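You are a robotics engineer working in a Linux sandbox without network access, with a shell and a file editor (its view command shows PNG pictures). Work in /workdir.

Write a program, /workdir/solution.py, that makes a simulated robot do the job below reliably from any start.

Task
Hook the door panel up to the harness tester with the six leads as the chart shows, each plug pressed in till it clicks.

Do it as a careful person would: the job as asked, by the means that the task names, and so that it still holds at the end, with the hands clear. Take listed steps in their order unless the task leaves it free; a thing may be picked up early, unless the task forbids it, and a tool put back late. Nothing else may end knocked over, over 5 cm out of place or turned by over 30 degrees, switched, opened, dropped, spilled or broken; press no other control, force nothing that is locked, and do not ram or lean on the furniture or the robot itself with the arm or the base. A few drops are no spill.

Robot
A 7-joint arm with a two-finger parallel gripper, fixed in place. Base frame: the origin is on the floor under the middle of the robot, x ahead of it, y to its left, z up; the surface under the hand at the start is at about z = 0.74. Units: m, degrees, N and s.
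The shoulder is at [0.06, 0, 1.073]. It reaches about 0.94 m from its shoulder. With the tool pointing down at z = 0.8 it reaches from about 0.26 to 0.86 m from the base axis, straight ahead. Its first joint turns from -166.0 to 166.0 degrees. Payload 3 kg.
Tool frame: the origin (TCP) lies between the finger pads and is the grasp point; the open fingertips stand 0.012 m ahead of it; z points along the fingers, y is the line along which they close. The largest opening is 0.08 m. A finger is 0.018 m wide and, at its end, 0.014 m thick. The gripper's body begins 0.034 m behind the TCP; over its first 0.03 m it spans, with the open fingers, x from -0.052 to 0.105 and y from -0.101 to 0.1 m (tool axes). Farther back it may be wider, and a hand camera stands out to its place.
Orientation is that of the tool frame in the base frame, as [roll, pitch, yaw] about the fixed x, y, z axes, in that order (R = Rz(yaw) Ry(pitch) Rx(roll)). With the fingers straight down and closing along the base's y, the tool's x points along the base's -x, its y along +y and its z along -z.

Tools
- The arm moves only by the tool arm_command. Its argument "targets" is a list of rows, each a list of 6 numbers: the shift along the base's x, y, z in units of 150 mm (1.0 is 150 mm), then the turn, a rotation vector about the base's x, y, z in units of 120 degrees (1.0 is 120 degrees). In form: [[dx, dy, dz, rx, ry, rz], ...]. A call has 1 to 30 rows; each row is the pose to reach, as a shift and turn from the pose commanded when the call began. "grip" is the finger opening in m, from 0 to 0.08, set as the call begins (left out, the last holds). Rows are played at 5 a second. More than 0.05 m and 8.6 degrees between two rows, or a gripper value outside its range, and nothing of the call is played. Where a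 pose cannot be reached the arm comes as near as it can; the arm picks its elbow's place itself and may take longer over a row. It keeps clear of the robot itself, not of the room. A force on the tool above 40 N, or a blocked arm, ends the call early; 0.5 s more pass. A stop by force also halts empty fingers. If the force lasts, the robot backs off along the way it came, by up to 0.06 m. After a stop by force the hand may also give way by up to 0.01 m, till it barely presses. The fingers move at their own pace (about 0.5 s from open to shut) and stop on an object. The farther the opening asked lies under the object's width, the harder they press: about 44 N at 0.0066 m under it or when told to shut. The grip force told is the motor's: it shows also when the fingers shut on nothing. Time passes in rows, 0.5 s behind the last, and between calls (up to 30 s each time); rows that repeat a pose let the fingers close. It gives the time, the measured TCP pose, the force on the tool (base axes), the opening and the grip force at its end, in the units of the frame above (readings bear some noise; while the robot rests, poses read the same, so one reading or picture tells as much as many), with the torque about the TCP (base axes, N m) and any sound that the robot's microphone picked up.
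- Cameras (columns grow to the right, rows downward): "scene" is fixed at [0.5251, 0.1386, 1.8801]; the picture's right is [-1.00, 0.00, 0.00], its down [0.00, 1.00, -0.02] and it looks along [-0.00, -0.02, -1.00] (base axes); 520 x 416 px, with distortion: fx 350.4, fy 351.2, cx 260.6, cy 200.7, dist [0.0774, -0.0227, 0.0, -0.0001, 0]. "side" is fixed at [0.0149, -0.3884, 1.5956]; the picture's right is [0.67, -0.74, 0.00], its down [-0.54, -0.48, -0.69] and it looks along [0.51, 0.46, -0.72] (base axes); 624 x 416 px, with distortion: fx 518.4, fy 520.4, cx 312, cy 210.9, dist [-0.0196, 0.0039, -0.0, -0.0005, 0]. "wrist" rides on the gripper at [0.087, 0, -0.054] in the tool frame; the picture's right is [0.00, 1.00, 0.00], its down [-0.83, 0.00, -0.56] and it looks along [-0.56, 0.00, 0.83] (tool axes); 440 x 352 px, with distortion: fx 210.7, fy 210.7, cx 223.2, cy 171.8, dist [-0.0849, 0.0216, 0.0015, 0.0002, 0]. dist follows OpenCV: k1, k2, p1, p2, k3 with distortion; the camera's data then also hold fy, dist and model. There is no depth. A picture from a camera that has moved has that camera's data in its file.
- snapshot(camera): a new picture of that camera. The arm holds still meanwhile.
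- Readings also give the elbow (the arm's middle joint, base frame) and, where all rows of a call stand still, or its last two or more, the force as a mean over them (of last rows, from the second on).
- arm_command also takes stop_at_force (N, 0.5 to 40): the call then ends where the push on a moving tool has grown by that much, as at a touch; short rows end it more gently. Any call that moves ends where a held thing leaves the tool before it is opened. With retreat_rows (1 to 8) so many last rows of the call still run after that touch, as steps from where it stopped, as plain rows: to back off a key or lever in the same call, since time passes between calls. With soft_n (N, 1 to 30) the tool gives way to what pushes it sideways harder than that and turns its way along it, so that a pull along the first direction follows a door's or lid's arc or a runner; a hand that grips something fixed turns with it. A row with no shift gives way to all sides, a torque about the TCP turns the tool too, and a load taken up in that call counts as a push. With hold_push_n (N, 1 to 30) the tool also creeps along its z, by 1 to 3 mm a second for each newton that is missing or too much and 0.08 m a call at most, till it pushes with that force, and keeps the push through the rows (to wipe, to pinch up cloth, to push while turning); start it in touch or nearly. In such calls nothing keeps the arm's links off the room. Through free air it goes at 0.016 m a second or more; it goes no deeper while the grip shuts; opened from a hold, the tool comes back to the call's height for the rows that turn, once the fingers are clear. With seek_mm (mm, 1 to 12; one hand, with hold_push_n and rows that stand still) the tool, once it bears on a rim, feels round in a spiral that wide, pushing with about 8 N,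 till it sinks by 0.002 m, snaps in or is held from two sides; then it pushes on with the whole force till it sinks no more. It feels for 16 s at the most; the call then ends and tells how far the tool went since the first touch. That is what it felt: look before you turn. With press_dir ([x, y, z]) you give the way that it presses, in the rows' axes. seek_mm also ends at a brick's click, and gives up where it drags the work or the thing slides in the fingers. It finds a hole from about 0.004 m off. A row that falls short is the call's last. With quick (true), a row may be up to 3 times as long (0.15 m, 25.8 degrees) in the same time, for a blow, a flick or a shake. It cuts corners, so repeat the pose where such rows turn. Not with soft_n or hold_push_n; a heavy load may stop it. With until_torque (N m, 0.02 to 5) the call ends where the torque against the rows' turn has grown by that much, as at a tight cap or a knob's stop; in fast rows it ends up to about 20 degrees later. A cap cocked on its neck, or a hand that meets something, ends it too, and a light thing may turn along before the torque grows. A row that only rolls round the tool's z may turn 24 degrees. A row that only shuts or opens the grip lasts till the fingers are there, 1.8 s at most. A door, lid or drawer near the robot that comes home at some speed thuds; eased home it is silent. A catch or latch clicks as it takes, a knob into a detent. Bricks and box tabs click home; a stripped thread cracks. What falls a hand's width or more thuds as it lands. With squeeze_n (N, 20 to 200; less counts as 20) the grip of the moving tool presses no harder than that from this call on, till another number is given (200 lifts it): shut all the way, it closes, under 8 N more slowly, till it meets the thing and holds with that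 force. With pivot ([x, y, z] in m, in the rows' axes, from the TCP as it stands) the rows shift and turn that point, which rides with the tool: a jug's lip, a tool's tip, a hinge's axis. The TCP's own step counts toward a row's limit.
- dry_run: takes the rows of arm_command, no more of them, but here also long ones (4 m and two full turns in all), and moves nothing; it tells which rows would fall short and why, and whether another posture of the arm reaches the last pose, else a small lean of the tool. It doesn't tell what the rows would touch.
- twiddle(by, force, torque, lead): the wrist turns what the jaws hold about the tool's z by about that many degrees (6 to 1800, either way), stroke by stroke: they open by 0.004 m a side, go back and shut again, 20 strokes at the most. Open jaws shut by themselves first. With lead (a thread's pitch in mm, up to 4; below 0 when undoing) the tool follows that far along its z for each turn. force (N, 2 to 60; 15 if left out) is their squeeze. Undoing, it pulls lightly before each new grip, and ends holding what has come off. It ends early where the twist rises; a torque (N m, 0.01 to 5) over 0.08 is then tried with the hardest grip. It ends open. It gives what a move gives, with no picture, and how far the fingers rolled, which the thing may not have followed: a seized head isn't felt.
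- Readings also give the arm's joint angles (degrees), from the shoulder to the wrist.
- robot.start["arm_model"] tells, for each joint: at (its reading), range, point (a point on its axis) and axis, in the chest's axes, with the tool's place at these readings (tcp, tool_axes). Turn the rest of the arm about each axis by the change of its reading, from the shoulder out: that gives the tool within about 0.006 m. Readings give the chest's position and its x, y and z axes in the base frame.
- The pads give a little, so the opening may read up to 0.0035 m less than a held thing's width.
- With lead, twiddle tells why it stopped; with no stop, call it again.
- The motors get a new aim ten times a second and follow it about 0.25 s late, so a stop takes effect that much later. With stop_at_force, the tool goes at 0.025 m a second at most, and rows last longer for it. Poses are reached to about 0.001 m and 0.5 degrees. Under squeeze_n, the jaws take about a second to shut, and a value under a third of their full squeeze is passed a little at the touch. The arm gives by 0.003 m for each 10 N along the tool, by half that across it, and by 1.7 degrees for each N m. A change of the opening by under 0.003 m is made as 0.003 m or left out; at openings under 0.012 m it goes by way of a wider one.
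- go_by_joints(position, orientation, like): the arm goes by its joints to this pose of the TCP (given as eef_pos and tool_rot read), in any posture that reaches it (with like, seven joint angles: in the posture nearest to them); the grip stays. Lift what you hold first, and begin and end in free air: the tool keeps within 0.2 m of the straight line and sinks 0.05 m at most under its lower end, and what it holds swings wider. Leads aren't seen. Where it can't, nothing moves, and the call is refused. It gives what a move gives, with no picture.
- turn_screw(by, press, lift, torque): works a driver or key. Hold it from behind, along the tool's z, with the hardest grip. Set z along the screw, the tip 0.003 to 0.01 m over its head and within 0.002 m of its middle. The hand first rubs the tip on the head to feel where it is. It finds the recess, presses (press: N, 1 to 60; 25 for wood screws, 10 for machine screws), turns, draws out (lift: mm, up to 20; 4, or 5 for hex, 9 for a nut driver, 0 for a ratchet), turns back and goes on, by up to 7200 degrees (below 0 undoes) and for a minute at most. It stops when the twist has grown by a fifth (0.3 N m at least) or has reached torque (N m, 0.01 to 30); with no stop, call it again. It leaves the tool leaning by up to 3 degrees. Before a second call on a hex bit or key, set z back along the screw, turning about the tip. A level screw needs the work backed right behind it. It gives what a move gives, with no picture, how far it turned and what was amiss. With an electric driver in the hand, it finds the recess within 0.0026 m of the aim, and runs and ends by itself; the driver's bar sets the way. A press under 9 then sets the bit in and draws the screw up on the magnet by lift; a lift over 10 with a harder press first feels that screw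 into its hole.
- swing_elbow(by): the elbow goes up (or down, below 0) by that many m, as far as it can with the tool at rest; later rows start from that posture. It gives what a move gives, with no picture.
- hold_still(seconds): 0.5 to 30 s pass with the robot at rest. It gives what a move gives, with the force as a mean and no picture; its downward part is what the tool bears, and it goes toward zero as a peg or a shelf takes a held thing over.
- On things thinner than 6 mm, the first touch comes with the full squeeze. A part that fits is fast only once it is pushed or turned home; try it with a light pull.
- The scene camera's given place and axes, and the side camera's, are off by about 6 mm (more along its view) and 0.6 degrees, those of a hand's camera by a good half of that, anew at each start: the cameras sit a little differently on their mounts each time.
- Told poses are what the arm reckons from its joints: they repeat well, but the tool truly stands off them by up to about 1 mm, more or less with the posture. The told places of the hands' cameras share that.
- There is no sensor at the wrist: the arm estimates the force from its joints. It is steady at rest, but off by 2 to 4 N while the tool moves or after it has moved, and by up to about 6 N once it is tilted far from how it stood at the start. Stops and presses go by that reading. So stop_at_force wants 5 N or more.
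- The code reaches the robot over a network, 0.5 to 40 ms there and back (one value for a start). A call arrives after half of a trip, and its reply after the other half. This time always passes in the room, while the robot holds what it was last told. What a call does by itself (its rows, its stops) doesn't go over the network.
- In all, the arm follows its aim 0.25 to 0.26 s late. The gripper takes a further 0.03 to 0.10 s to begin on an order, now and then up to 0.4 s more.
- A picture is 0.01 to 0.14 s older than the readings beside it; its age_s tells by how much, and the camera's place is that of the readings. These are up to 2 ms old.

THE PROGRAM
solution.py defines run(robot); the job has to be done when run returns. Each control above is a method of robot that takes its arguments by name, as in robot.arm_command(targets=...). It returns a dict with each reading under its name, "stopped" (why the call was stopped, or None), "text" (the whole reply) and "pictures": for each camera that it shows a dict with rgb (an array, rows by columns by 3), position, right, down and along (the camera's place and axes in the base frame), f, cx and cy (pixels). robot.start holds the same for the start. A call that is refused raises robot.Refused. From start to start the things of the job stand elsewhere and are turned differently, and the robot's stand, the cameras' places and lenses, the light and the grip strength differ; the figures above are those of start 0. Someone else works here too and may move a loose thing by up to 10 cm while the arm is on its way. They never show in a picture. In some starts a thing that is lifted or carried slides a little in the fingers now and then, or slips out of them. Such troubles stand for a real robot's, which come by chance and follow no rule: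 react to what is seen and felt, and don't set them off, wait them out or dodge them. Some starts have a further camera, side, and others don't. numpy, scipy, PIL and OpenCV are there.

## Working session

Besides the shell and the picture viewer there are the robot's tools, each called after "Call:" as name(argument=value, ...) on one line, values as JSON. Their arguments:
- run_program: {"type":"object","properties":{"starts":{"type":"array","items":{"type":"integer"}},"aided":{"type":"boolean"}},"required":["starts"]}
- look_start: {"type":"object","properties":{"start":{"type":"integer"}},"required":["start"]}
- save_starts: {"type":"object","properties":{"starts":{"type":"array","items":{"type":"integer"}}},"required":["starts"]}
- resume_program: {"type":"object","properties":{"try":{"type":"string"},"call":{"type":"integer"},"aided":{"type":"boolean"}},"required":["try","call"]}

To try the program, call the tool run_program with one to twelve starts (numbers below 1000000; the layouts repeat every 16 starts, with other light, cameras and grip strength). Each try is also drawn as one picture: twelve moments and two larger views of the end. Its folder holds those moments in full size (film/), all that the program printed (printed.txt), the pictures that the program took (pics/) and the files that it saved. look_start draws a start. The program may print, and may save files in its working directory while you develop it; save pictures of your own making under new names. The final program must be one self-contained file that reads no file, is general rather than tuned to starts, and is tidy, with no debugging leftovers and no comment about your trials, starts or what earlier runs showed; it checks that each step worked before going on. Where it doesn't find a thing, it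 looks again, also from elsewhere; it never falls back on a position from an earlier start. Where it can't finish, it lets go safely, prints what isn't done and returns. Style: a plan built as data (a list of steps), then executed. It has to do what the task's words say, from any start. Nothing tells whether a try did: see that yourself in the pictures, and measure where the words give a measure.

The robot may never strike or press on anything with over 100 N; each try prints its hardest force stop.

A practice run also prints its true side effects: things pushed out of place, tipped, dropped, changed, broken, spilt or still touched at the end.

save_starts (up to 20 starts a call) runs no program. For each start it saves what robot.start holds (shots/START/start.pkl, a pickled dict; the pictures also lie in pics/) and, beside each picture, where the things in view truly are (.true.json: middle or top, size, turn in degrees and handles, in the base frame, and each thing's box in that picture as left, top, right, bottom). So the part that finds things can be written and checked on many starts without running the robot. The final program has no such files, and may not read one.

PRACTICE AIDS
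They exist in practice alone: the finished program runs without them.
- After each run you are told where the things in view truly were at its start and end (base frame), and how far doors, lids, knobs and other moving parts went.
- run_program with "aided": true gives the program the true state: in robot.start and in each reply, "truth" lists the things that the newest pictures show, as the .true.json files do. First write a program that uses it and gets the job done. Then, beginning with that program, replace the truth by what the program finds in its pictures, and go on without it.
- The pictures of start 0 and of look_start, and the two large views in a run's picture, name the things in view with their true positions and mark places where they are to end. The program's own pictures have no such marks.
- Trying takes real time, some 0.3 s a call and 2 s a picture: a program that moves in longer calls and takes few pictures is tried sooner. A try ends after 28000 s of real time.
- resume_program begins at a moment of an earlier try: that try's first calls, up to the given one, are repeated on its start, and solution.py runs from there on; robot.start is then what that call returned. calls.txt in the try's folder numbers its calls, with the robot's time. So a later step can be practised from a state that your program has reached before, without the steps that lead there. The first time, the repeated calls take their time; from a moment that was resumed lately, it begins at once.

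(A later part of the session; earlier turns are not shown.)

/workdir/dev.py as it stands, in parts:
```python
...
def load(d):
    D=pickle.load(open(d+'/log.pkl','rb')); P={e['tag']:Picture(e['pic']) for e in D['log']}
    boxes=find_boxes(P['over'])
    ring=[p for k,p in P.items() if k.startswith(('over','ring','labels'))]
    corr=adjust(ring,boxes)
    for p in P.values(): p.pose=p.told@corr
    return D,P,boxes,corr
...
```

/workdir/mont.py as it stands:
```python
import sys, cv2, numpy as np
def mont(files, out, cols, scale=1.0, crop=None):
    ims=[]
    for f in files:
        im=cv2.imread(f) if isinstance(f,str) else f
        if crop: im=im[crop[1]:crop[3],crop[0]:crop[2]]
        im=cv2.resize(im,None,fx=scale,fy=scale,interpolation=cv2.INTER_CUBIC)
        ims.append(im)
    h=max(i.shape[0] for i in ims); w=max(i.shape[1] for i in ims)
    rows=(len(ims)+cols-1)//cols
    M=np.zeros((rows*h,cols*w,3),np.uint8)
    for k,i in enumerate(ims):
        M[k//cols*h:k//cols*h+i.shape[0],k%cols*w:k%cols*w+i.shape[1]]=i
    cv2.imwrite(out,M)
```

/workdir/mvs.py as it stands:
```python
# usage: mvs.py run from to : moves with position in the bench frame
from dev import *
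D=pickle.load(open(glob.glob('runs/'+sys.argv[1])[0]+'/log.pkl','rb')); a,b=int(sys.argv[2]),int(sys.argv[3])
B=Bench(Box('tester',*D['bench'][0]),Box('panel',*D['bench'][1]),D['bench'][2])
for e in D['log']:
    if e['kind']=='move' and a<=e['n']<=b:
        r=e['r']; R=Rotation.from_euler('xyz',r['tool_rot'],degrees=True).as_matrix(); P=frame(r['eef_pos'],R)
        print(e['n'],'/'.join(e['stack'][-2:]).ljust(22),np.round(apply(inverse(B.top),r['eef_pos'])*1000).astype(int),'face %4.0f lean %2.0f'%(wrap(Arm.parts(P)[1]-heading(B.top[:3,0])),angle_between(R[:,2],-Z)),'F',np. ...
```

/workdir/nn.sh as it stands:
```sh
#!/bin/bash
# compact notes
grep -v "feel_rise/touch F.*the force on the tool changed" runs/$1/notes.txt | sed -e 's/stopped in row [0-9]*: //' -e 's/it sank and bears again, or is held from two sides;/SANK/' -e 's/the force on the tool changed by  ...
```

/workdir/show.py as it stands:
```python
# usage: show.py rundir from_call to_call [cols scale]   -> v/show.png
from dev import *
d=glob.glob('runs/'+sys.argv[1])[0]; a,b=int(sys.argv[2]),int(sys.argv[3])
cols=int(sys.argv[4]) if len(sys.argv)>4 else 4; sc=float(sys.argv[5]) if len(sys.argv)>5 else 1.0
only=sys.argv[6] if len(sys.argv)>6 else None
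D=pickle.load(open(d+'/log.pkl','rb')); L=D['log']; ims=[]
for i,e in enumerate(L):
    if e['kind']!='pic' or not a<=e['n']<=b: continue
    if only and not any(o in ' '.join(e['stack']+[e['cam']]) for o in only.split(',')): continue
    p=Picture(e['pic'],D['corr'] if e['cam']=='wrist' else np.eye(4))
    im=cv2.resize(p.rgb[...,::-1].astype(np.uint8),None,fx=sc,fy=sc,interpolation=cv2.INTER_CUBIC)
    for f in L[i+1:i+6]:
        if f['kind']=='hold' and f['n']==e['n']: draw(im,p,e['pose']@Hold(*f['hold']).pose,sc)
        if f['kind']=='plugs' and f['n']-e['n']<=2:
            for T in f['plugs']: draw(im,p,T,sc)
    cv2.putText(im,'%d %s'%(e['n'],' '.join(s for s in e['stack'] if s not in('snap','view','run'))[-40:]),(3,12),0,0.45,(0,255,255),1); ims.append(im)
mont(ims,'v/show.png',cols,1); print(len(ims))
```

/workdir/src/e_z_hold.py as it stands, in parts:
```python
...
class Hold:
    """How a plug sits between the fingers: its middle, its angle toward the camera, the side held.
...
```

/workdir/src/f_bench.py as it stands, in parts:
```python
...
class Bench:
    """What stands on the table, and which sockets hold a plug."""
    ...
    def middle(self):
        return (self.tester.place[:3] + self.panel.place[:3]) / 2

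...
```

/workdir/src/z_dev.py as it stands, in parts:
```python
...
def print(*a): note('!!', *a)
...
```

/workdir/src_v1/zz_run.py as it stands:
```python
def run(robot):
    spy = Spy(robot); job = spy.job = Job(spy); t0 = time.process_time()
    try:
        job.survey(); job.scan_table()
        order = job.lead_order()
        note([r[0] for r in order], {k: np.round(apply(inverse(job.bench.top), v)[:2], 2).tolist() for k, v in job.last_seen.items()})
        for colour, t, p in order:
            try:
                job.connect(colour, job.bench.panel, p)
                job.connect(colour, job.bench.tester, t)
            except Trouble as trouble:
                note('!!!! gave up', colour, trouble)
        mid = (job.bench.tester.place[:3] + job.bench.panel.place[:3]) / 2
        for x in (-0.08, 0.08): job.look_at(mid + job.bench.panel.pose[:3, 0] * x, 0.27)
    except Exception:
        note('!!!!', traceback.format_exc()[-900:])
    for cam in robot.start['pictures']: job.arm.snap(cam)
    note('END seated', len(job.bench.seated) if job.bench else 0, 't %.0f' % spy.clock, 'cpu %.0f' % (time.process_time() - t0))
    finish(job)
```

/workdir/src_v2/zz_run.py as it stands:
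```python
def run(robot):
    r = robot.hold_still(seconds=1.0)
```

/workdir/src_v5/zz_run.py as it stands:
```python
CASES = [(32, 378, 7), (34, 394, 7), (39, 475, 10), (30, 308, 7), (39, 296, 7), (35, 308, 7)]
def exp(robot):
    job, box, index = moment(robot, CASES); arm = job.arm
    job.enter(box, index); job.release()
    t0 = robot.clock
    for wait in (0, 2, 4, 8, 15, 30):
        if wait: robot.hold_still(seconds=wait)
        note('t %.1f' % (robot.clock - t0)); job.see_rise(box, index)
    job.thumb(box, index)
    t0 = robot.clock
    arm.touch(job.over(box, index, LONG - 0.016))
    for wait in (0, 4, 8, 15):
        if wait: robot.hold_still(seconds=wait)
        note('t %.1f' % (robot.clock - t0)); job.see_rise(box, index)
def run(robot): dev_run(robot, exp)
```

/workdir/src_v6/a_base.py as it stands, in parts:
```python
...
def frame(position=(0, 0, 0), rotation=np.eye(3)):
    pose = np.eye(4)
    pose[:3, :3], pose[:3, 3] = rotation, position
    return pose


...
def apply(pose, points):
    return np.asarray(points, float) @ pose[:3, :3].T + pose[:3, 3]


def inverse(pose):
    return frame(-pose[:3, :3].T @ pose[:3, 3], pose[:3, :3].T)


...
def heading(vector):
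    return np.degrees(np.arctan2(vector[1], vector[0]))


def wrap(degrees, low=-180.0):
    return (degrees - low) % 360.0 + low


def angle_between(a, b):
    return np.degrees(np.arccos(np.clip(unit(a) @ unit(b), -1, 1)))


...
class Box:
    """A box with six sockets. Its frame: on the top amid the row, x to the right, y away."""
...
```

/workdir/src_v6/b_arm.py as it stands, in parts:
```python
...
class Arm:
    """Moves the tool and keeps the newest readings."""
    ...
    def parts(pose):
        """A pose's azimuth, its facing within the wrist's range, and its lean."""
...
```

```bash
cd /workdir; ./ns.sh 051_start41; python show.py 051_start41 148 400 5 0.7 | tail -1
```

```text
wT3@148 !!no loose white plug was found
wT3@185 U f2.7 [201 lay_anew/draw_out pop] | drawn out@201 h8,ov169 SNAP LT(0.31,-0.2[0]) | laid anew@214 g-90/w/l12 h-46,ov21! h-10,ov110! h26,ov266 | cable@239 58 | swept@243 145 h33,ov140! h33,ov118! h34,ov89! !!the plug did not go into its socket T:put_down | put down at [0.33,-0.03] call 269
wT3@277 fNone g90/w/l12 !!the fingers stand at 0.0221 m: the plug is askew o | put down at [0.31,0.1] call 303
wT3@311 g90/n/l0 h103,ov269 h100,ov291 h92,ov289 !!there is no wall to stand the plug up against | put down at [0.33,-0.03] call 338
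wT3@346 g70/n/l37 h69,ov222? h-3,ov166 h4,ov223 T:enter h3,ov261 | cable@375 38 T:sweep | swept@379 145 h9,ov165 | cable@380 38 T:sweep | swept@384 35 h8,ov147 | cable@385 38 | swept@389 -145 h10,ov150 | cable@390 38 SNAP LT(0.22,0.2[0]) | END seated 2 t 882 cpu 17
62
```

Call:
resume_program(try="050_start41", call=53, aided=true)

```text
start 41: the program ran to its end; ended at 352 s after 105 calls; force stops 0; side effects: none; picture: runs/052_start41/film.png
truly, at the start (base frame, m): red lead middle [0.312, 0.489, 0.743]; red plug middle [0.296, 0.372, 0.747], turned 113.0 degrees; red plug middle [0.345, 0.389, 0.747], turned -75.0 degrees; green lead middle [0.404, 0.473, 0.743]; green plug middle [0.415, 0.364, 0.747], turned -155.0 degrees; green plug middle [0.454, 0.371, 0.747], turned 8.0 degrees; white lead middle [0.586, 0.43, 0.743]; white plug middle [0.627, 0.325, 0.747], turned -132.0 degrees; white plug middle [0.661, 0.346, 0.747], turned -17.0 degrees; yellow lead middle [0.299, -0.223, 0.743]; yellow plug middle [0.299, -0.111, 0.747], turned -80.0 degrees; yellow plug middle [0.338, -0.118, 0.747], turned -138.0 degrees; orange lead middle [0.469, -0.258, 0.743]; orange plug middle [0.423, -0.156, 0.747], turned -56.0 degrees; orange plug middle [0.462, -0.146, 0.747], turned -114.0 degrees; blue lead middle [0.586, -0.276, 0.743]
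truly, at the end (base frame, m): red lead middle [0.312, 0.489, 0.743]; red plug middle [0.296, 0.372, 0.747], turned 113.0 degrees; red plug middle [0.345, 0.389, 0.747], turned -75.0 degrees; green lead middle [0.404, 0.473, 0.743]; green plug middle [0.415, 0.364, 0.747], turned -155.0 degrees; green plug middle [0.454, 0.371, 0.747], turned 8.0 degrees; white lead middle [0.507, 0.074, 0.822]; white plug middle [0.428, 0.028, 0.783], turned -1.0 degrees; white plug middle [0.535, 0.134, 0.809], turned 177.0 degrees; yellow lead middle [0.299, -0.223, 0.743]; yellow plug middle [0.299, -0.111, 0.747], turned -80.0 degrees; yellow plug middle [0.338, -0.118, 0.747], turned -172.0 degrees; orange lead middle [0.469, -0.258, 0.743]; orange plug middle [0.423, -0.156, 0.747], turned -56.0 degrees; orange plug middle [0.462, -0.146, 0.747], turned -114.0 degrees; blue lead middle [0.586, -0.276, 0.743]
```

Call:
resume_program(try="050_start50", call=53, aided=true)

```text
start 50: the program ran to its end; ended at 184 s after 33 calls; force stops 0; side effects: none; picture: runs/053_start50/film.png
truly, at the start (base frame, m): red lead middle [0.047, 0.524, 0.743]; red plug middle [0.067, 0.414, 0.747], turned -125.0 degrees; red plug middle [0.105, 0.428, 0.747], turned -30.0 degrees; green lead middle [0.15, 0.627, 0.745]; green plug middle [0.175, 0.527, 0.747], turned 43.0 degrees; green plug middle [0.221, 0.531, 0.747], turned 33.0 degrees; white lead middle [0.163, 0.657, 0.744]; white plug middle [0.242, 0.577, 0.748], turned -37.0 degrees; white plug middle [0.264, 0.609, 0.747], turned 130.0 degrees; yellow lead middle [0.54, 0.044, 0.743]; yellow plug middle [0.43, 0.069, 0.747], turned -3.0 degrees; yellow plug middle [0.446, 0.106, 0.747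], turned -61.0 degrees; orange lead middle [0.682, 0.093, 0.743]; orange plug middle [0.583, 0.147, 0.747], turned -19.0 degrees; orange plug middle [0.608, 0.178, 0.747], turned -77.0 degrees; blue lead middle [0.692, 0.251, 0.743]
truly, at the end (base frame, m): red lead middle [0.047, 0.524, 0.743]; red plug middle [0.067, 0.414, 0.747], turned -125.0 degrees; red plug middle [0.105, 0.428, 0.747], turned -30.0 degrees; green lead middle [0.256, 0.623, 0.743]; green plug middle [0.185, 0.526, 0.747], turned 64.0 degrees; green plug middle [0.233, 0.52, 0.747], turned -107.0 degrees; white lead middle [0.43, 0.328, 0.819]; white plug middle [0.406, 0.263, 0.783], turned 44.0 degrees; white plug middle [0.389, 0.413, 0.809], turned -137.0 degrees; yellow lead middle [0.54, 0.044, 0.743]; yellow plug middle [0.43, 0.069, 0.747], turned -3.0 degrees; yellow plug middle [0.446, 0.106, 0.747], turned -110.0 degrees; orange lead middle [0.682, 0.093, 0.743]; orange plug middle [0.583, 0.147, 0.747], turned -19.0 degrees; orange plug middle [0.608, 0.178, 0.747], turned -77.0 degrees; blue lead middle [0.692, 0.251, 0.743]
```

```bash
cd /workdir; ./ns.sh 052_start41; ./ns.sh 053_start50; ./nn.sh 051_start41 170 | sed -n 1,60p
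```

```text
wT3@53 g90/w/l12 h87,ov90? h17,ov33 h17,ov28 [79 seat/enter the held thing left the tool; the commanded pose is [4.] !!the fingers stand at 0.0000 m: the plug is askew o
wT3@88 fNone | no grasp [[-0.015,0.042,0.007]] | pinched [-0.048,0.0,0.004] opening 0.003 call 117 !!the plug has to be laid elsewhere first T:put_down | put down at [0.33,-0.03] call 121
wT3@128 g70/n/l37 h71,ov157? h5,ov124 h4,ov125 T:enter SNAP LT(0.22,-0.2[0]) | END seated 2 t 352 cpu 9
wT3@53 U g90/w/l12 h86,ov108? h11,ov109 h11,ov104 SNAP LT(0.28,0.0[0]) | END seated 2 t 184 cpu 3
== white tester 3 call 148 t 0 q [31,0,-27,126,-3,69,-7]
!! white lead into tester socket 3: no loose white plug was found
== white tester 3 call 185 t 348 q [55,-1,-50,126,-3,70,-7]
 call 187 case/park/untwist F [-1,-2,0] 
 felt@196 2.7
 call 201 case/lay_anew/draw_out F [-1,-1,-1] pop
 drawn out@201
 hold@207 [-1.1,0.0,12.0] 8 w1 ov169 guess [-2.0,9.0] 10 match 0.36 used | err [-0.7,0.0,-0.5] tilt 1 true 1
 call 210 lay_anew/seat/enter F [-2,-2,1] SANK snap [0.9,-0.3,-8.5]
 looks@212 True match 0.31 rise -0.2 true [0]
 laid anew@214
 grasp@223 plug [0.218,0.067,0.007] r 0.50 head 87 pitch 0 xup 1.00 | ang -90 w1 lean 12 open 29 of 1 err [[-0.7,1.6,-2.5]]
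 hold@230 [12.7,-0.4,10.9] -46 w1 ov21 guess [0.0,11.0] -90 match 0.21 KEPT | err [-4.3,1.1,-0.3] tilt 90 true 90
 hold@236 [3.9,-0.1,14.3] -10 w1 ov110 guess [5.0,16.0] -4 match 0.21 KEPT | err [4.3,0.9,7.6] tilt 4 true 87
 hold@239 [1.6,-0.2,4.1] 26 w1 ov266 guess [5.0,16.0] -4 match 0.29 used | err [3.8,0.4,-5.0] tilt 30 true 83
 cable@239 58
 swept@243 145
 hold@244 [-4.0,0.2,10.0] 33 w1 ov140 guess [2.0,4.0] 26 match 0.26 KEPT | err [4.2,-0.1,-4.8] tilt 0 true 112
 hold@251 [-4.7,0.2,10.9] 33 w1 ov118 guess [2.0,4.0] 26 match 0.26 KEPT | err [3.9,-0.2,-5.6] tilt 0 true 111
 hold@259 [-6.0,0.2,11.5] 34 w1 ov89 guess [2.0,4.0] 26 match 0.25 KEPT | err [3.9,-0.5,-4.9] tilt 0 true 111
!! white lead into tester socket 3: the plug did not go into its socket
 call 269 recover/put_down/touch F [-4,2,12] TOUCH 
 put down at [0.33,-0.03] call 269
== white tester 3 call 277 t 601 q [12,-1,-8,126,-2,69,-8]
 felt@285 None
 grasp@293 plug [0.332,-0.04,0.007] r 0.43 head 40 pitch 0 xup 1.00 | ang 90 w1 lean 12 open 29 of 1 err [[-1.0,0.4,-2.5]]
!! white lead into tester socket 3: the fingers stand at 0.0221 m: the plug is askew or has slipped out
 put down at [0.31,0.1] call 303
== white tester 3 call 311 t 679 q [8,-1,-4,126,-2,69,-8]
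 grasp@315 plug [0.307,0.099,0.009] r 0.55 head 36 pitch 0 xup 0.00 | ang 90 w0 lean 0 open 24 of 1 err [[-0.6,1.7,-5.0]]
 hold@322 [5.0,0.7,2.9] 103 w0 ov269 guess [5.0,4.0] 90 match 0.37 used | err [-4.2,0.4,2.1] tilt 103 true 104
 hold@329 [-0.0,-0.4,2.4] 100 w0 ov291 guess [-4.0,15.0] 4 match 0.36 used | err [-2.4,-0.9,2.2] tilt 100 true 101
 hold@335 [-3.5,-0.3,1.6] 92 w0 ov289 guess [-5.0,8.0] 4 match 0.32 used | err [-1.4,-0.7,1.3] tilt 92 true 93
!! white lead into tester socket 3: there is no wall to stand the plug up against
 put down at [0.33,-0.03] call 338
== white tester 3 call 346 t 774 q [10,-1,-6,126,-2,69,-7]
 grasp@350 plug [0.306,-0.053,0.014] r 0.41 head -89 pitch 16 xup 0.03 | ang 70 w0 lean 37 open 24 of 1 err [[0.5,0.9,0.0]]
 hold@357 [5.1,0.2,8.3] 69 w0 ov222 guess [3.0,7.0] 70 match 0.40 KEPT | err [-2.1,0.6,-1.5] tilt 106 true 108
 hold@363 [-6.2,-0.2,9.6] -3 w0 ov166 guess [-5.0,13.0] 4 match 0.27 used | err [1.4,-0.4,-0.4] tilt 3 true 11
 hold@366 [-4.5,-0.4,7.0] 4 w0 ov223 guess [-6.0,10.0] -3 match 0.29 used | err [3.6,-0.7,-3.1] tilt 7 true 14
 call 370 seat/enter/touch F [-3,0,6] TOUCH 
 hold@375 [-3.8,0.2,5.3] 3 w0 ov261 guess [-4.0,7.0] 4 match 0.33 used | err [4.0,0.3,-4.6] tilt 2 true 4
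 cable@375 38
 call 377 clear/sweep/touch F [-2,0,1] TOUCH 
 swept@379 145
 hold@380 [-7.0,0.7,7.8] 9 w0 ov165 guess [-4.0,5.0] 3 match 0.33 used | err [1.8,1.0,-1.6] tilt 6 true 6
 cable@380 38
 call 382 clear/sweep/touch F [0,0,0] TOUCH 
 swept@384 35
 hold@385 [-7.8,0.6,8.3] 8 w0 ov147 guess [-7.0,8.0] 9 match 0.29 used | err [1.4,0.8,-1.6] tilt 1 true 0
 cable@385 38
 swept@389 -145
 hold@390 [-7.7,0.5,8.1] 10 w0 ov150 guess [-8.0,8.0] 8 match 0.28 used | err [1.6,0.7,-1.5] tilt 1 true 1
 cable@390 38
 call 394 case/seat/enter F [-1,-1,0] SANK snap [0.0,-2.7,-10.9]
 looks@396 True match 0.22 rise 0.2 true [0]
END seated 2 t 882 cpu 17
```

```bash
cd /workdir; python show.py 051_start41 214 345 5 0.7
```

```text
27
```

View /workdir/v/show.png

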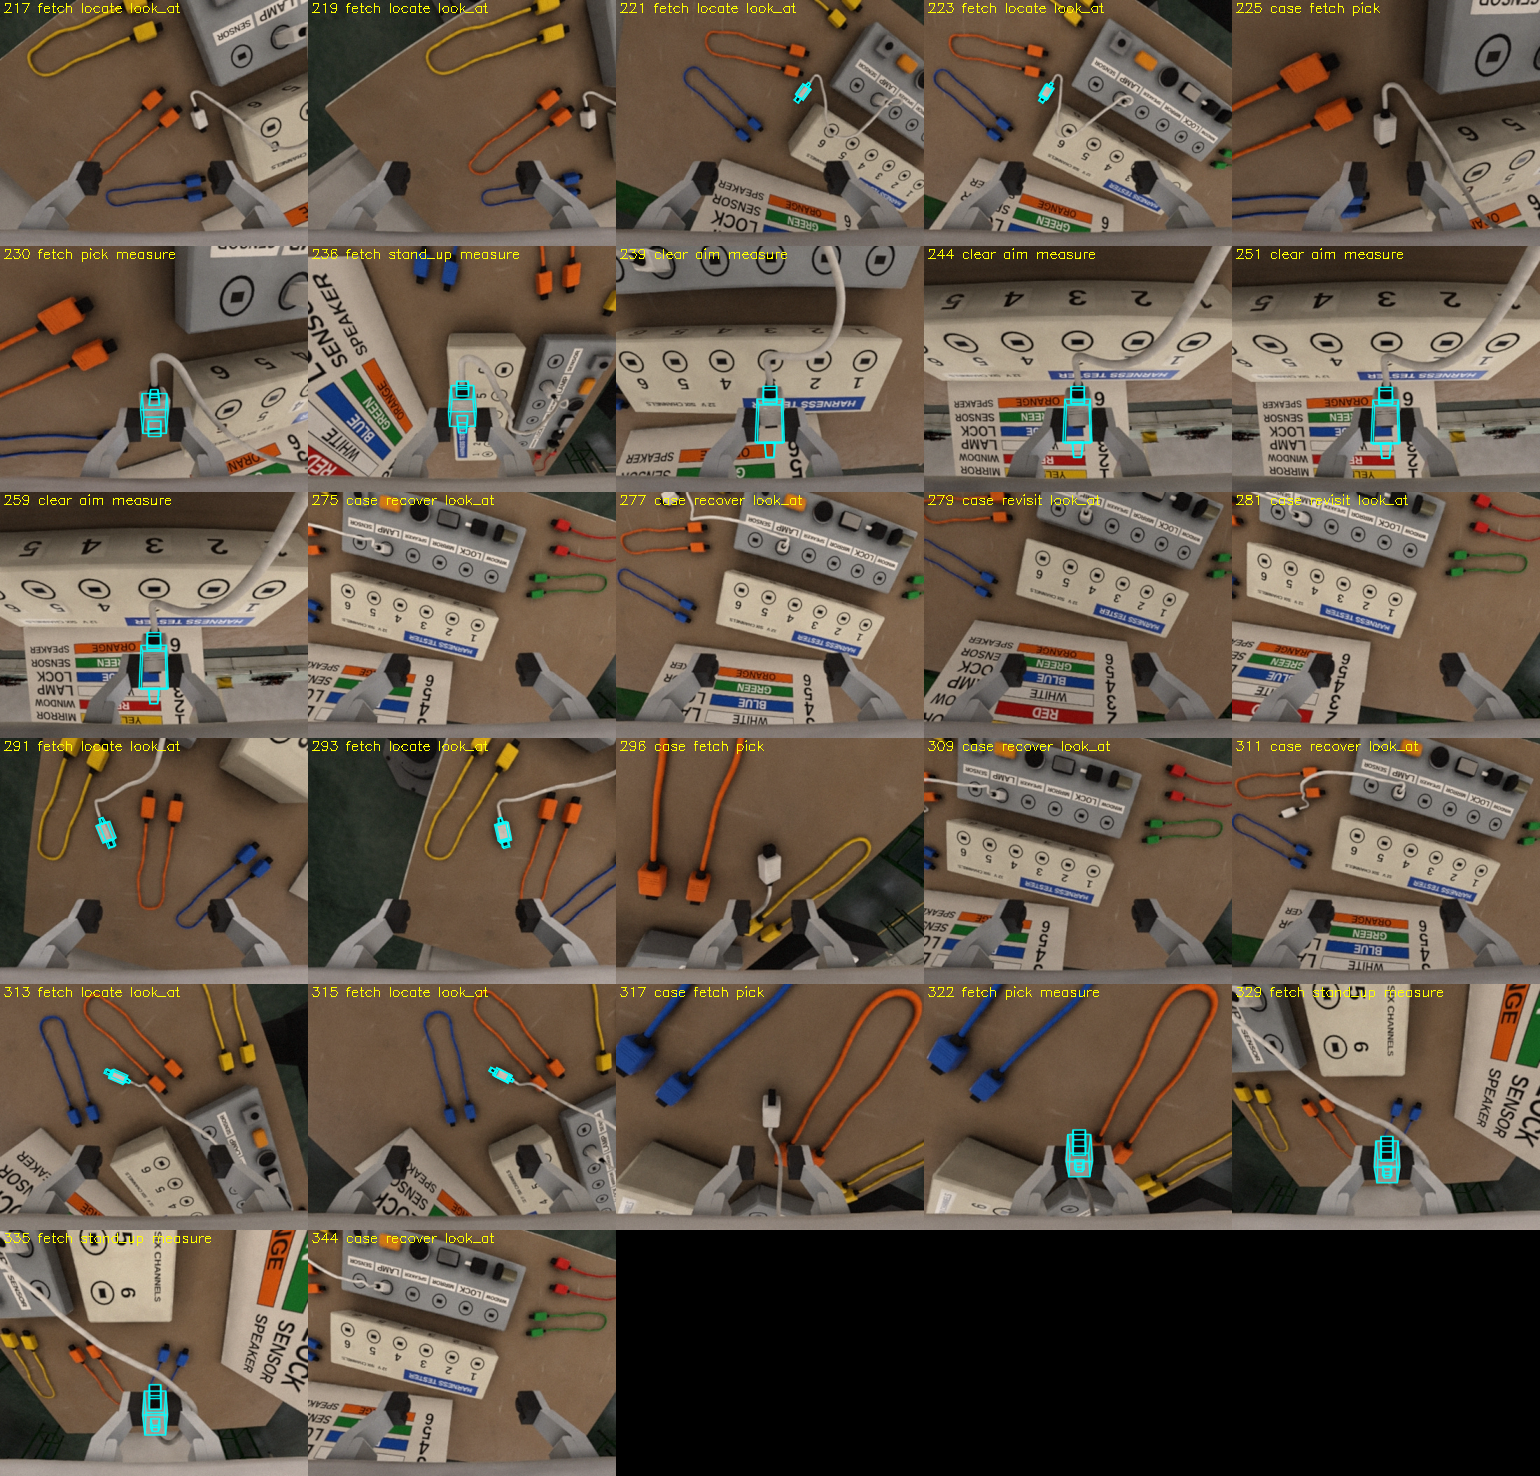

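```bash
cd /workdir; ./nn.sh 052_start41 170 | sed -n 1,12p; ./nn.sh 053_start50 170; python mvs.py 052_start41 58 80; python mvs.py 051_start41 226 237;  python mvs.py 051_start41 318 336
```

```text
== white tester 3 call 53 t 0 q [38,-28,-35,154,-20,52,-158]
 grasp@58 plug [0.303,-0.039,0.007] r 0.42 head 15 pitch 0 xup 1.00 | ang 90 w1 lean 12 open 29 of 1 err [[-0.8,1.6,0.5]]
 hold@65 [-2.8,-0.1,13.3] 87 w1 ov90 guess [-0.0,11.0] 90 match 0.33 KEPT | err [-0.8,0.9,-0.2] tilt 90 true 90
 hold@72 [-10.6,-0.7,14.0] 17 w1 ov33 guess [-5.0,16.0] 4 match 0.37 used | err [2.0,-0.3,-1.5] tilt 17 true 18
 hold@76 [-11.1,-0.5,13.8] 17 w1 ov28 guess [-11.0,14.0] 17 match 0.37 used | err [1.1,0.3,-1.8] tilt 0 true 2
 call 79 case/seat/enter F [0,2,-1] the held thing left the tool; the commanded pose is [4.0,2.8,-7.0]
!! white lead into tester socket 3: the fingers stand at 0.0000 m: the plug is askew or has slipped out
== white tester 3 call 88 t 193 q [18,-1,-14,126,-3,69,-7]
 felt@96 None
 no grasp [[-0.015,0.042,0.007]]
 pinched [-0.048,0.0,0.004] opening 0.003 call 117
!! white lead into tester socket 3: the plug has to be laid elsewhere first
== white tester 3 call 53 t 0 q [5,-12,32,142,9,49,-192]
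 call 56 case/park/untwist F [0,-2,-2] 
 grasp@60 plug [0.321,-0.012,0.007] r 0.56 head 28 pitch 0 xup 1.00 | ang 90 w1 lean 12 open 29 of 1 err [[-1.1,0.4,0.5]]
 hold@67 [-4.0,0.6,12.2] 86 w1 ov108 guess [-0.0,11.0] 90 match 0.39 KEPT | err [-0.7,0.7,0.3] tilt 90 true 90
 hold@74 [-7.8,0.1,9.3] 11 w1 ov109 guess [-5.0,16.0] 4 match 0.39 used | err [3.4,0.0,-2.4] tilt 11 true 16
 hold@78 [-8.1,-0.0,9.5] 11 w1 ov104 guess [-8.0,9.0] 11 match 0.37 used | err [2.4,-0.0,-3.0] tilt 1 true 5
 call 81 case/seat/enter F [-2,-1,1] SANK snap [3.9,3.1,-12.2]
 looks@83 True match 0.28 rise 0.0 true [0]
END seated 2 t 184 cpu 3
59 pick/travel            [301 -28  67] face -165 lean 12 F [-1  0  0] op 29.0 t 125  
61 pick/come_round        [303 -33  43] face -164 lean 12 F [0 0 0] op 29.0 t 126  
62 come_round/touch       [305 -38  19] face -164 lean 12 F [0 1 0] op 29.0 t 127  
63 fetch/pick             [305 -38  19] face -164 lean 12 F [0 1 0] op 18.8 t 128  
64 fetch/pick             [305 -38  80] face -164 lean 12 F [ 0  0 -1] op 18.8 t 129  
66 stand_up/carry         [233 128 150] face   36 lean  7 F [-1 -1  0] op 18.5 t 136  
67 stand_up/carry         [217 165  89] face   -1 lean  8 F [-1  0  0] op 18.5 t 138  
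68 stand_up/touch         [208 165  60] face   -1 lean  8 F [-1  0  1] op 18.5 t 139  
69 fetch/stand_up         [181 166  92] face   -1 lean  0 F [ 0 -2 -2] op 17.2 t 145  
70 fetch/stand_up         [188 165 104] face   -1 lean  0 F [-1  0  0] op 17.2 t 146  
71 is_out/touch           [189 166 190] face   -1 lean  0 F [-1 -2 -1] op 17.2 t 150  
73 bring/carry            [ 62 136 240] face  160 lean 10 F [ 0  1 -1] op 17.2 t 156  
74 bring/carry            [-26 116 140] face  -91 lean 17 F [-1  0  0] op 17.2 t 160  
75 seat/enter             [-26 116 140] face  -90 lean 17 F [ 0  0 -1] op 17.2 t 161  
77 seat/enter             [-26 117 115] face  -90 lean 17 F [0 0 0] op 17.2 t 163  
78 enter/touch            [-26 116  96] face  -91 lean 17 F [-1  0  2] op 17.2 t 164  
79 seat/enter             [-29 121  89] face  -90 lean 17 F [ 0  2 -1] op 3.0 t 176 stopped in row 5: the held thing left th 
80 seat/enter             [-29 121 104] face  -90 lean 17 F [ 0  2 -2] op 0.0 t 177  
226 pick/come_round        [225  67  43] face   86 lean 12 F [1 0 0] op 29.4 t 442  
227 come_round/touch       [219  68  20] face   86 lean 12 F [0 0 2] op 29.4 t 444  
228 fetch/pick             [219  68  20] face   86 lean 12 F [0 0 1] op 19.1 t 445  
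229 fetch/pick             [218  69  80] face   86 lean 12 F [ 0  0 -1] op 19.1 t 446  
231 stand_up/carry         [213 166  95] face  179 lean 24 F [-1 -2 -1] op 19.1 t 451  
232 stand_up/touch         [205 165  65] face  180 lean 24 F [-2  0  0] op 19.1 t 452  
233 fetch/stand_up         [180 166  92] face  179 lean  0 F [-1  0 -1] op 17.5 t 458  
234 fetch/stand_up         [189 165 104] face  179 lean  0 F [-1 -1 -1] op 17.5 t 459  
235 is_out/touch           [189 165 190] face  179 lean  0 F [ 1 -1 -1] op 17.5 t 463  
237 bring/carry            [-27 108 145] face   90 lean  4 F [ 0 -1 -1] op 17.5 t 467  
318 pick/come_round        [302  95  37] face -146 lean  0 F [-1 -1  0] op 23.4 t 692  
319 come_round/touch       [301  94  14] face -145 lean  0 F [-1 -1 -1] op 23.4 t 693  
320 fetch/pick             [301  94  14] face -145 lean  0 F [-1 -1 -1] op 15.2 t 694  
321 fetch/pick             [302  94  74] face -145 lean  0 F [-1 -1  0] op 15.2 t 696  
323 stand_up/carry         [242 147 150] face   52 lean  6 F [-1 -2 -1] op 14.9 t 702  
324 stand_up/carry         [222 164  77] face   -1 lean  8 F [-1 -2  0] op 14.9 t 704  
325 stand_up/touch         [216 164  46] face   -1 lean  8 F [-2 -5  1] op 14.9 t 706  
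326 fetch/stand_up         [181 166  91] face   -0 lean  0 F [-1  0 -2] op 14.9 t 712  
327 fetch/stand_up         [189 165 103] face   -0 lean  0 F [-1  0 -1] op 14.9 t 713  
328 is_out/touch           [189 165 189] face   -0 lean  0 F [-2  1 -2] op 14.9 t 717  
330 stand_up/carry         [218 167  77] face   -0 lean  8 F [-1 -1 -1] op 14.9 t 720  
331 stand_up/touch         [210 165  47] face   -0 lean  8 F [-2 -2  0] op 14.9 t 721  
332 fetch/stand_up         [181 166  85] face   -0 lean  0 F [-1  0  1] op 14.9 t 727  
333 fetch/stand_up         [190 166  97] face   -0 lean  0 F [-1 -1  0] op 14.9 t 728  
334 is_out/touch           [190 165 190] face   -0 lean  0 F [-2  0 -2] op 14.9 t 732  
336 put_down/carry         [324 -25 156] face  164 lean  0 F [-1 -1  0] op 14.9 t 746  
```

```bash
cd /workdir; cat > t_su2.py <<'E'
from dev import *
for d in sorted(glob.glob('runs/05*_start*')):
    D=pickle.load(open(d+'/log.pkl','rb')); L=D['log']
    B=Bench(Box('tester',*D['bench'][0]),Box('panel',*D['bench'][1]),D['bench'][2]); last=None
    for i,e in enumerate(L):
        if e['kind']=='hold': last=e
        if e['kind']=='move' and e['stack'][-2:]==['stand_up','touch'] and last:
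            nx=[x for x in L[i:] if x['kind']=='hold'][:1]
            if not nx or nx[0]['n']>e['n']+7: continue
            r=e['r']; R=Rotation.from_euler('xyz',r['tool_rot'],degrees=True).as_matrix(); a=last['hold'][1]
            if abs(a)<72: continue
            mv=[x for x in L[i+1:] if x['kind']=='move'][0]['r']
            p=apply(inverse(B.top),r['eef_pos'])*1000; h=Hold(*nx[0]['hold'])
            print(d[5:],e['n'],'from',np.round(last['hold'][0][[0,2]]*1000),'%4.0f w%d'%(a,last['hold'][2]),'lean %2.0f'%angle_between(R[:,2],-Z),'face %4.0f'%wrap(Arm.parts(frame(r['eef_pos'],R))[1]-heading(B.top[:3,0])),np.round(p),'-> %4.0f'%h.angle,np.round(h.middle[[0,2]]*1000),'ov',h.overlap)
E
python t_su2.py | sort -k7,7n -t' ' | awk '{print}' | sort -t'n' -k2 | head -80
```

```text
050_start46 584 from [-0. 10.]   83 w1 lean  8 face    0 [185. 157.  61.] ->   13 [-10.   9.] ov 74
050_start46 391 from [5. 5.]   90 w1 lean  8 face    0 [190. 159.  54.] ->   84 [-2. 10.] ov 153
050_start46 578 from [5. 7.]   90 w1 lean  8 face    0 [190. 159.  56.] ->   83 [-0. 10.] ov 162
050_start40 68 from [5. 7.]   90 w1 lean  8 face    0 [216. 130.  56.] ->   17 [-7. 10.] ov 102
050_start40 585 from [5. 7.]   90 w1 lean  8 face    0 [218. 129.  55.] ->   17 [-8. 10.] ov 94
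050_start46 397 from [-2. 10.]   84 w1 lean  8 face    1 [184. 158.  62.] ->   16 [-11.   6.] ov 63
050_start48 734 from [2. 9.]   77 w1 lean  8 face    4 [206. 174.  64.] ->   12 [-8. 11.] ov 93
050_start48 820 from [ 3. 14.]   80 w1 lean  8 face    4 [207. 173.  67.] ->   18 [-12.  22.] ov 1
050_start48 679 from [ 3. 14.]   80 w1 lean  8 face    4 [208. 173.  66.] ->   20 [-9. 15.] ov 43
050_start48 728 from [5. 7.]   90 w1 lean  8 face    4 [210. 174.  56.] ->   77 [2. 9.] ov 175
050_start48 70 from [5. 7.]   90 w1 lean  8 face    4 [211. 175.  55.] ->   14 [-7. 11.] ov 99
050_start46 131 from [5. 7.]   90 w1 lean  8 face   -0 [190. 159.  55.] ->    9 [-7. 12.] ov 110
051_start41 331 from [-0.  2.]  100 w0 lean  8 face   -0 [210. 165.  47.] ->   92 [-4.  2.] ov 289
050_start41 595 from [ 5. 12.]   90 w1 lean  8 face   -0 [214. 164.  60.] ->   13 [-10.  19.] ov 24
050_start40 449 from [5. 7.]   90 w1 lean  8 face   -0 [217. 130.  56.] ->   23 [-8. 10.] ov 90
052_start41 68 from [-0. 11.]   90 w1 lean  8 face   -1 [208. 165.  60.] ->   17 [-11.  14.] ov 33
050_start41 68 from [ 5. 12.]   90 w1 lean  8 face   -1 [214. 165.  60.] ->    9 [-7. 21.] ov 33
050_start41 760 from [5. 7.]   90 w1 lean  8 face   -1 [215. 165.  54.] ->   71 [-0.  9.] ov 168
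051_start41 325 from [5. 3.]  103 w0 lean  8 face   -1 [216. 164.  46.] ->  100 [-0.  2.] ov 291
050_start50 235 from [ 5. 11.]   94 w0 lean 16 face   -0 [201. 151.  60.] ->   14 [-9. 15.] ov 70
050_start50 1188 from [5. 7.]   90 w1 lean 16 face   -0 [201. 153.  57.] ->   15 [-9. 13.] ov 61
053_start50 70 from [-0. 11.]   90 w1 lean 16 face   -1 [196. 153.  61.] ->   11 [-8.  9.] ov 109
050_start50 70 from [ 1. 16.]   86 w1 lean 16 face   -1 [197. 152.  67.] ->    8 [-14.  20.] ov 0
050_start47 725 from [4. 9.]   80 w1 lean 16 face   -2 [190. 152.  65.] ->    8 [-7. 14.] ov 86
050_start47 139 from [ 6. 10.]   78 w0 lean 16 face   -2 [191. 151.  68.] ->    8 [-6. 15.] ov 110
050_start47 569 from [5. 7.]   90 w1 lean 16 face   -2 [192. 151.  58.] ->   15 [-9. 11.] ov 71
050_start47 75 from [5. 6.]   90 w1 lean 16 face   -2 [193. 152.  58.] ->    7 [-5. 11.] ov 136
050_start45 498 from [4. 9.]   80 w1 lean 16 face   -2 [219. 154.  65.] ->    6 [-6. 13.] ov 103
050_start45 337 from [5. 5.]   90 w0 lean 16 face   -2 [222. 154.  56.] ->   19 [-8. 11.] ov 104
050_start49 298 from [2. 7.]   78 w1 lean 16 face   -3 [201. 165.  63.] ->   16 [-9.  9.] ov 93
050_start49 467 from [4. 9.]   80 w1 lean 16 face   -3 [203. 166.  65.] ->   10 [-7. 13.] ov 86
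050_start49 70 from [5. 5.]   80 w1 lean 16 face   -3 [206. 165.  60.] ->    7 [-5. 12.] ov 133
050_start44 125 from [5. 7.]   90 w1 lean 24 face    0 [222. 149.  63.] ->   11 [-5. 14.] ov 106
050_start44 339 from [2. 9.]   84 w1 lean 24 face    1 [219. 149.  66.] ->   13 [-9. 14.] ov 53
050_start42 382 from [-5.  7.]  -90 w1 lean 24 face    2 [-229.  163.   61.] ->  -14 [ 7. 14.] ov 82
050_start42 73 from [5. 7.]   90 w1 lean 24 face    2 [189. 181.  61.] ->    8 [-6. 13.] ov 105
050_start42 493 from [6. 5.]   78 w0 lean 24 face    2 [190. 182.  66.] ->   14 [-7. 10.] ov 140
050_start43 282 from [-1. 17.]   77 w1 lean 24 face    4 [205. 183.  75.] ->   15 [-16.  22.] ov 0
050_start43 142 from [5. 7.]   90 w1 lean 24 face    4 [216. 185.  63.] ->   11 [-5. 13.] ov 115
050_start47 370 from [-5.  7.]  -90 w1 lean 24 face   -2 [-229.  166.   62.] ->  -14 [ 7. 12.] ov 101
050_start51 490 from [ 3. 14.]   80 w0 lean 24 face   -2 [190. 157.  72.] ->   10 [-9. 16.] ov 62
050_start51 550 from [4. 9.]   80 w1 lean 24 face   -2 [193. 157.  68.] ->    8 [-8. 15.] ov 66
050_start51 359 from [ 2. 10.]   80 w1 lean 24 face   -3 [190. 158.  68.] ->   11 [-9. 14.] ov 61
050_start51 107 from [6. 7.]   80 w0 lean 24 face   -3 [195. 158.  68.] ->    5 [-4. 13.] ov 157
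050_start49 218 from [-5.  7.]  -90 w1 lean 24 face   22 [-216.  174.   62.] ->  -12 [ 6. 14.] ov 92
050_start51 291 from [-5.  7.]  -90 w1 lean 24 face   22 [-222.  162.   62.] ->  -18 [ 3. 15.] ov 98
050_start45 218 from [-5.  5.]  -90 w0 lean 24 face   23 [-199.  155.   61.] ->   -4 [ 4. 15.] ov 121
050_start46 500 from [-4.  9.]  -80 w1 lean 24 face   25 [-228.  106.   69.] ->  -10 [ 6. 14.] ov 90
050_start46 272 from [-5.  5.]  -90 w0 lean 24 face   25 [-232.  139.   61.] ->  101 [-5.  7.] ov 233
050_start48 633 from [-5.  7.]  -90 w1 lean 24 face   29 [-206.   96.   63.] ->  -12 [ 7. 18.] ov 47
050_start49 255 from [ 5. 12.]   90 w1 lean 24 face  177 [-213.  188.   68.] ->   13 [-11.  22.] ov 8
050_start41 422 from [2. 7.]   78 w1 lean 24 face  179 [-203.  168.   67.] ->   17 [-9. 10.] ov 71
050_start41 487 from [5. 7.]   90 w1 lean 24 face  179 [-207.  168.   63.] ->   12 [-6. 11.] ov 120
050_start41 681 from [5. 7.]   90 w1 lean 24 face  179 [-208.  169.   62.] ->   22 [-6.  9.] ov 120
050_start40 198 from [ 5. 12.]   90 w1 lean 24 face  180 [-203.  162.   68.] ->   14 [-13.  24.] ov 0
050_start50 481 from [ 1. 17.]   86 w1 lean 24 face  180 [-212.  154.   70.] ->   15 [-13.  22.] ov 0
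051_start41 232 from [ 0. 11.]  -90 w1 lean 24 face  180 [205. 165.  65.] ->   -4 [ 5. 16.] ov 92
050_start48 340 from [-3. 16.]   82 w1 lean 24 face -176 [-199.  146.   72.] ->   13 [-14.  17.] ov 1
050_start44 59 from [ 5. 12.]   90 w1 lean 24 face -179 [-194.  144.   68.] ->   14 [-10.  16.] ov 38
050_start40 523 from [ 5. 12.]   90 w1 lean 24 face -180 [-203.  162.   68.] ->    7 [-7. 18.] ov 53
050_start50 616 from [ 0. 17.]   76 w1 lean 24 face -180 [-209.  154.   74.] ->   14 [-15.  21.] ov 0
050_start40 347 from [6. 5.]   80 w1 lean 25 face -180 [-205.  162.   67.] ->    2 [-6. 13.] ov 118
```

```bash
cd /workdir; ls; cat build.sh; wc -l src/*.py; cat src/zz_run.py
```

```text
build.sh
dev.py
e1.py
e2.py
e3.py
ed.py
endpics.py
geo.py
holdset.py
last.py
lib0.py
mont.py
mv.py
mvs.py
nn.sh
ns.sh
old_collect.py
ovl.py
pics
runs
shorts.py
shots
show.py
solution.py
src
src_v1
src_v2
src_v3
src_v4
src_v5
src_v6
start0
strip.py
t_adj.py
t_adj2.py
t_bias.py
t_boxmove.py
t_chart.py
t_chart0.py
t_col.py
t_cr.py
t_dep.py
t_depth.py
t_dim.py
t_dim2.py
t_end.py
t_flat.py
t_fol.py
t_hand.py
t_high.py
t_hold.py
t_hold2.py
t_insp.py
t_loc.py
t_my.py
t_pinch.py
t_pitch.py
t_plug.py
t_press.py
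t_ring.py
t_rise2.py
t_rows.py
t_su.py
t_su2.py
t_tail.py
t_tq.py
t_track.py
t_wh.py
t_wh2.py
t_wh3.py
t_wh4.py
t_z.py
v
zoom.py
#!/bin/bash
cd /workdir; cat src/[a-y]_*.py src/z_dev.py src/zz_run.py > solution.py; python -c "import ast;ast.parse(open('solution.py').read())" && python -m pyflakes solution.py 2>/dev/null | head
   199 src/a_base.py
   162 src/b_arm.py
   127 src/c_boxes.py
    83 src/d_chart.py
   224 src/e_plugs.py
   117 src/e_z_hold.py
   157 src/f_bench.py
   784 src/g_job.py
    53 src/h_plan.py
   139 src/z_dev.py
     2 src/zz_run.py
  2047 total
CASES = [('050_start41', 148, 1, None), ('050_start41', 53, 1, None), ('050_start50', 53, 1, None), ('050_start48', 506, 2, lambda job: None), ('050_start47', 552, 2, None)]
def run(robot): dev_run(robot, lambda r: case(r, CASES))
```

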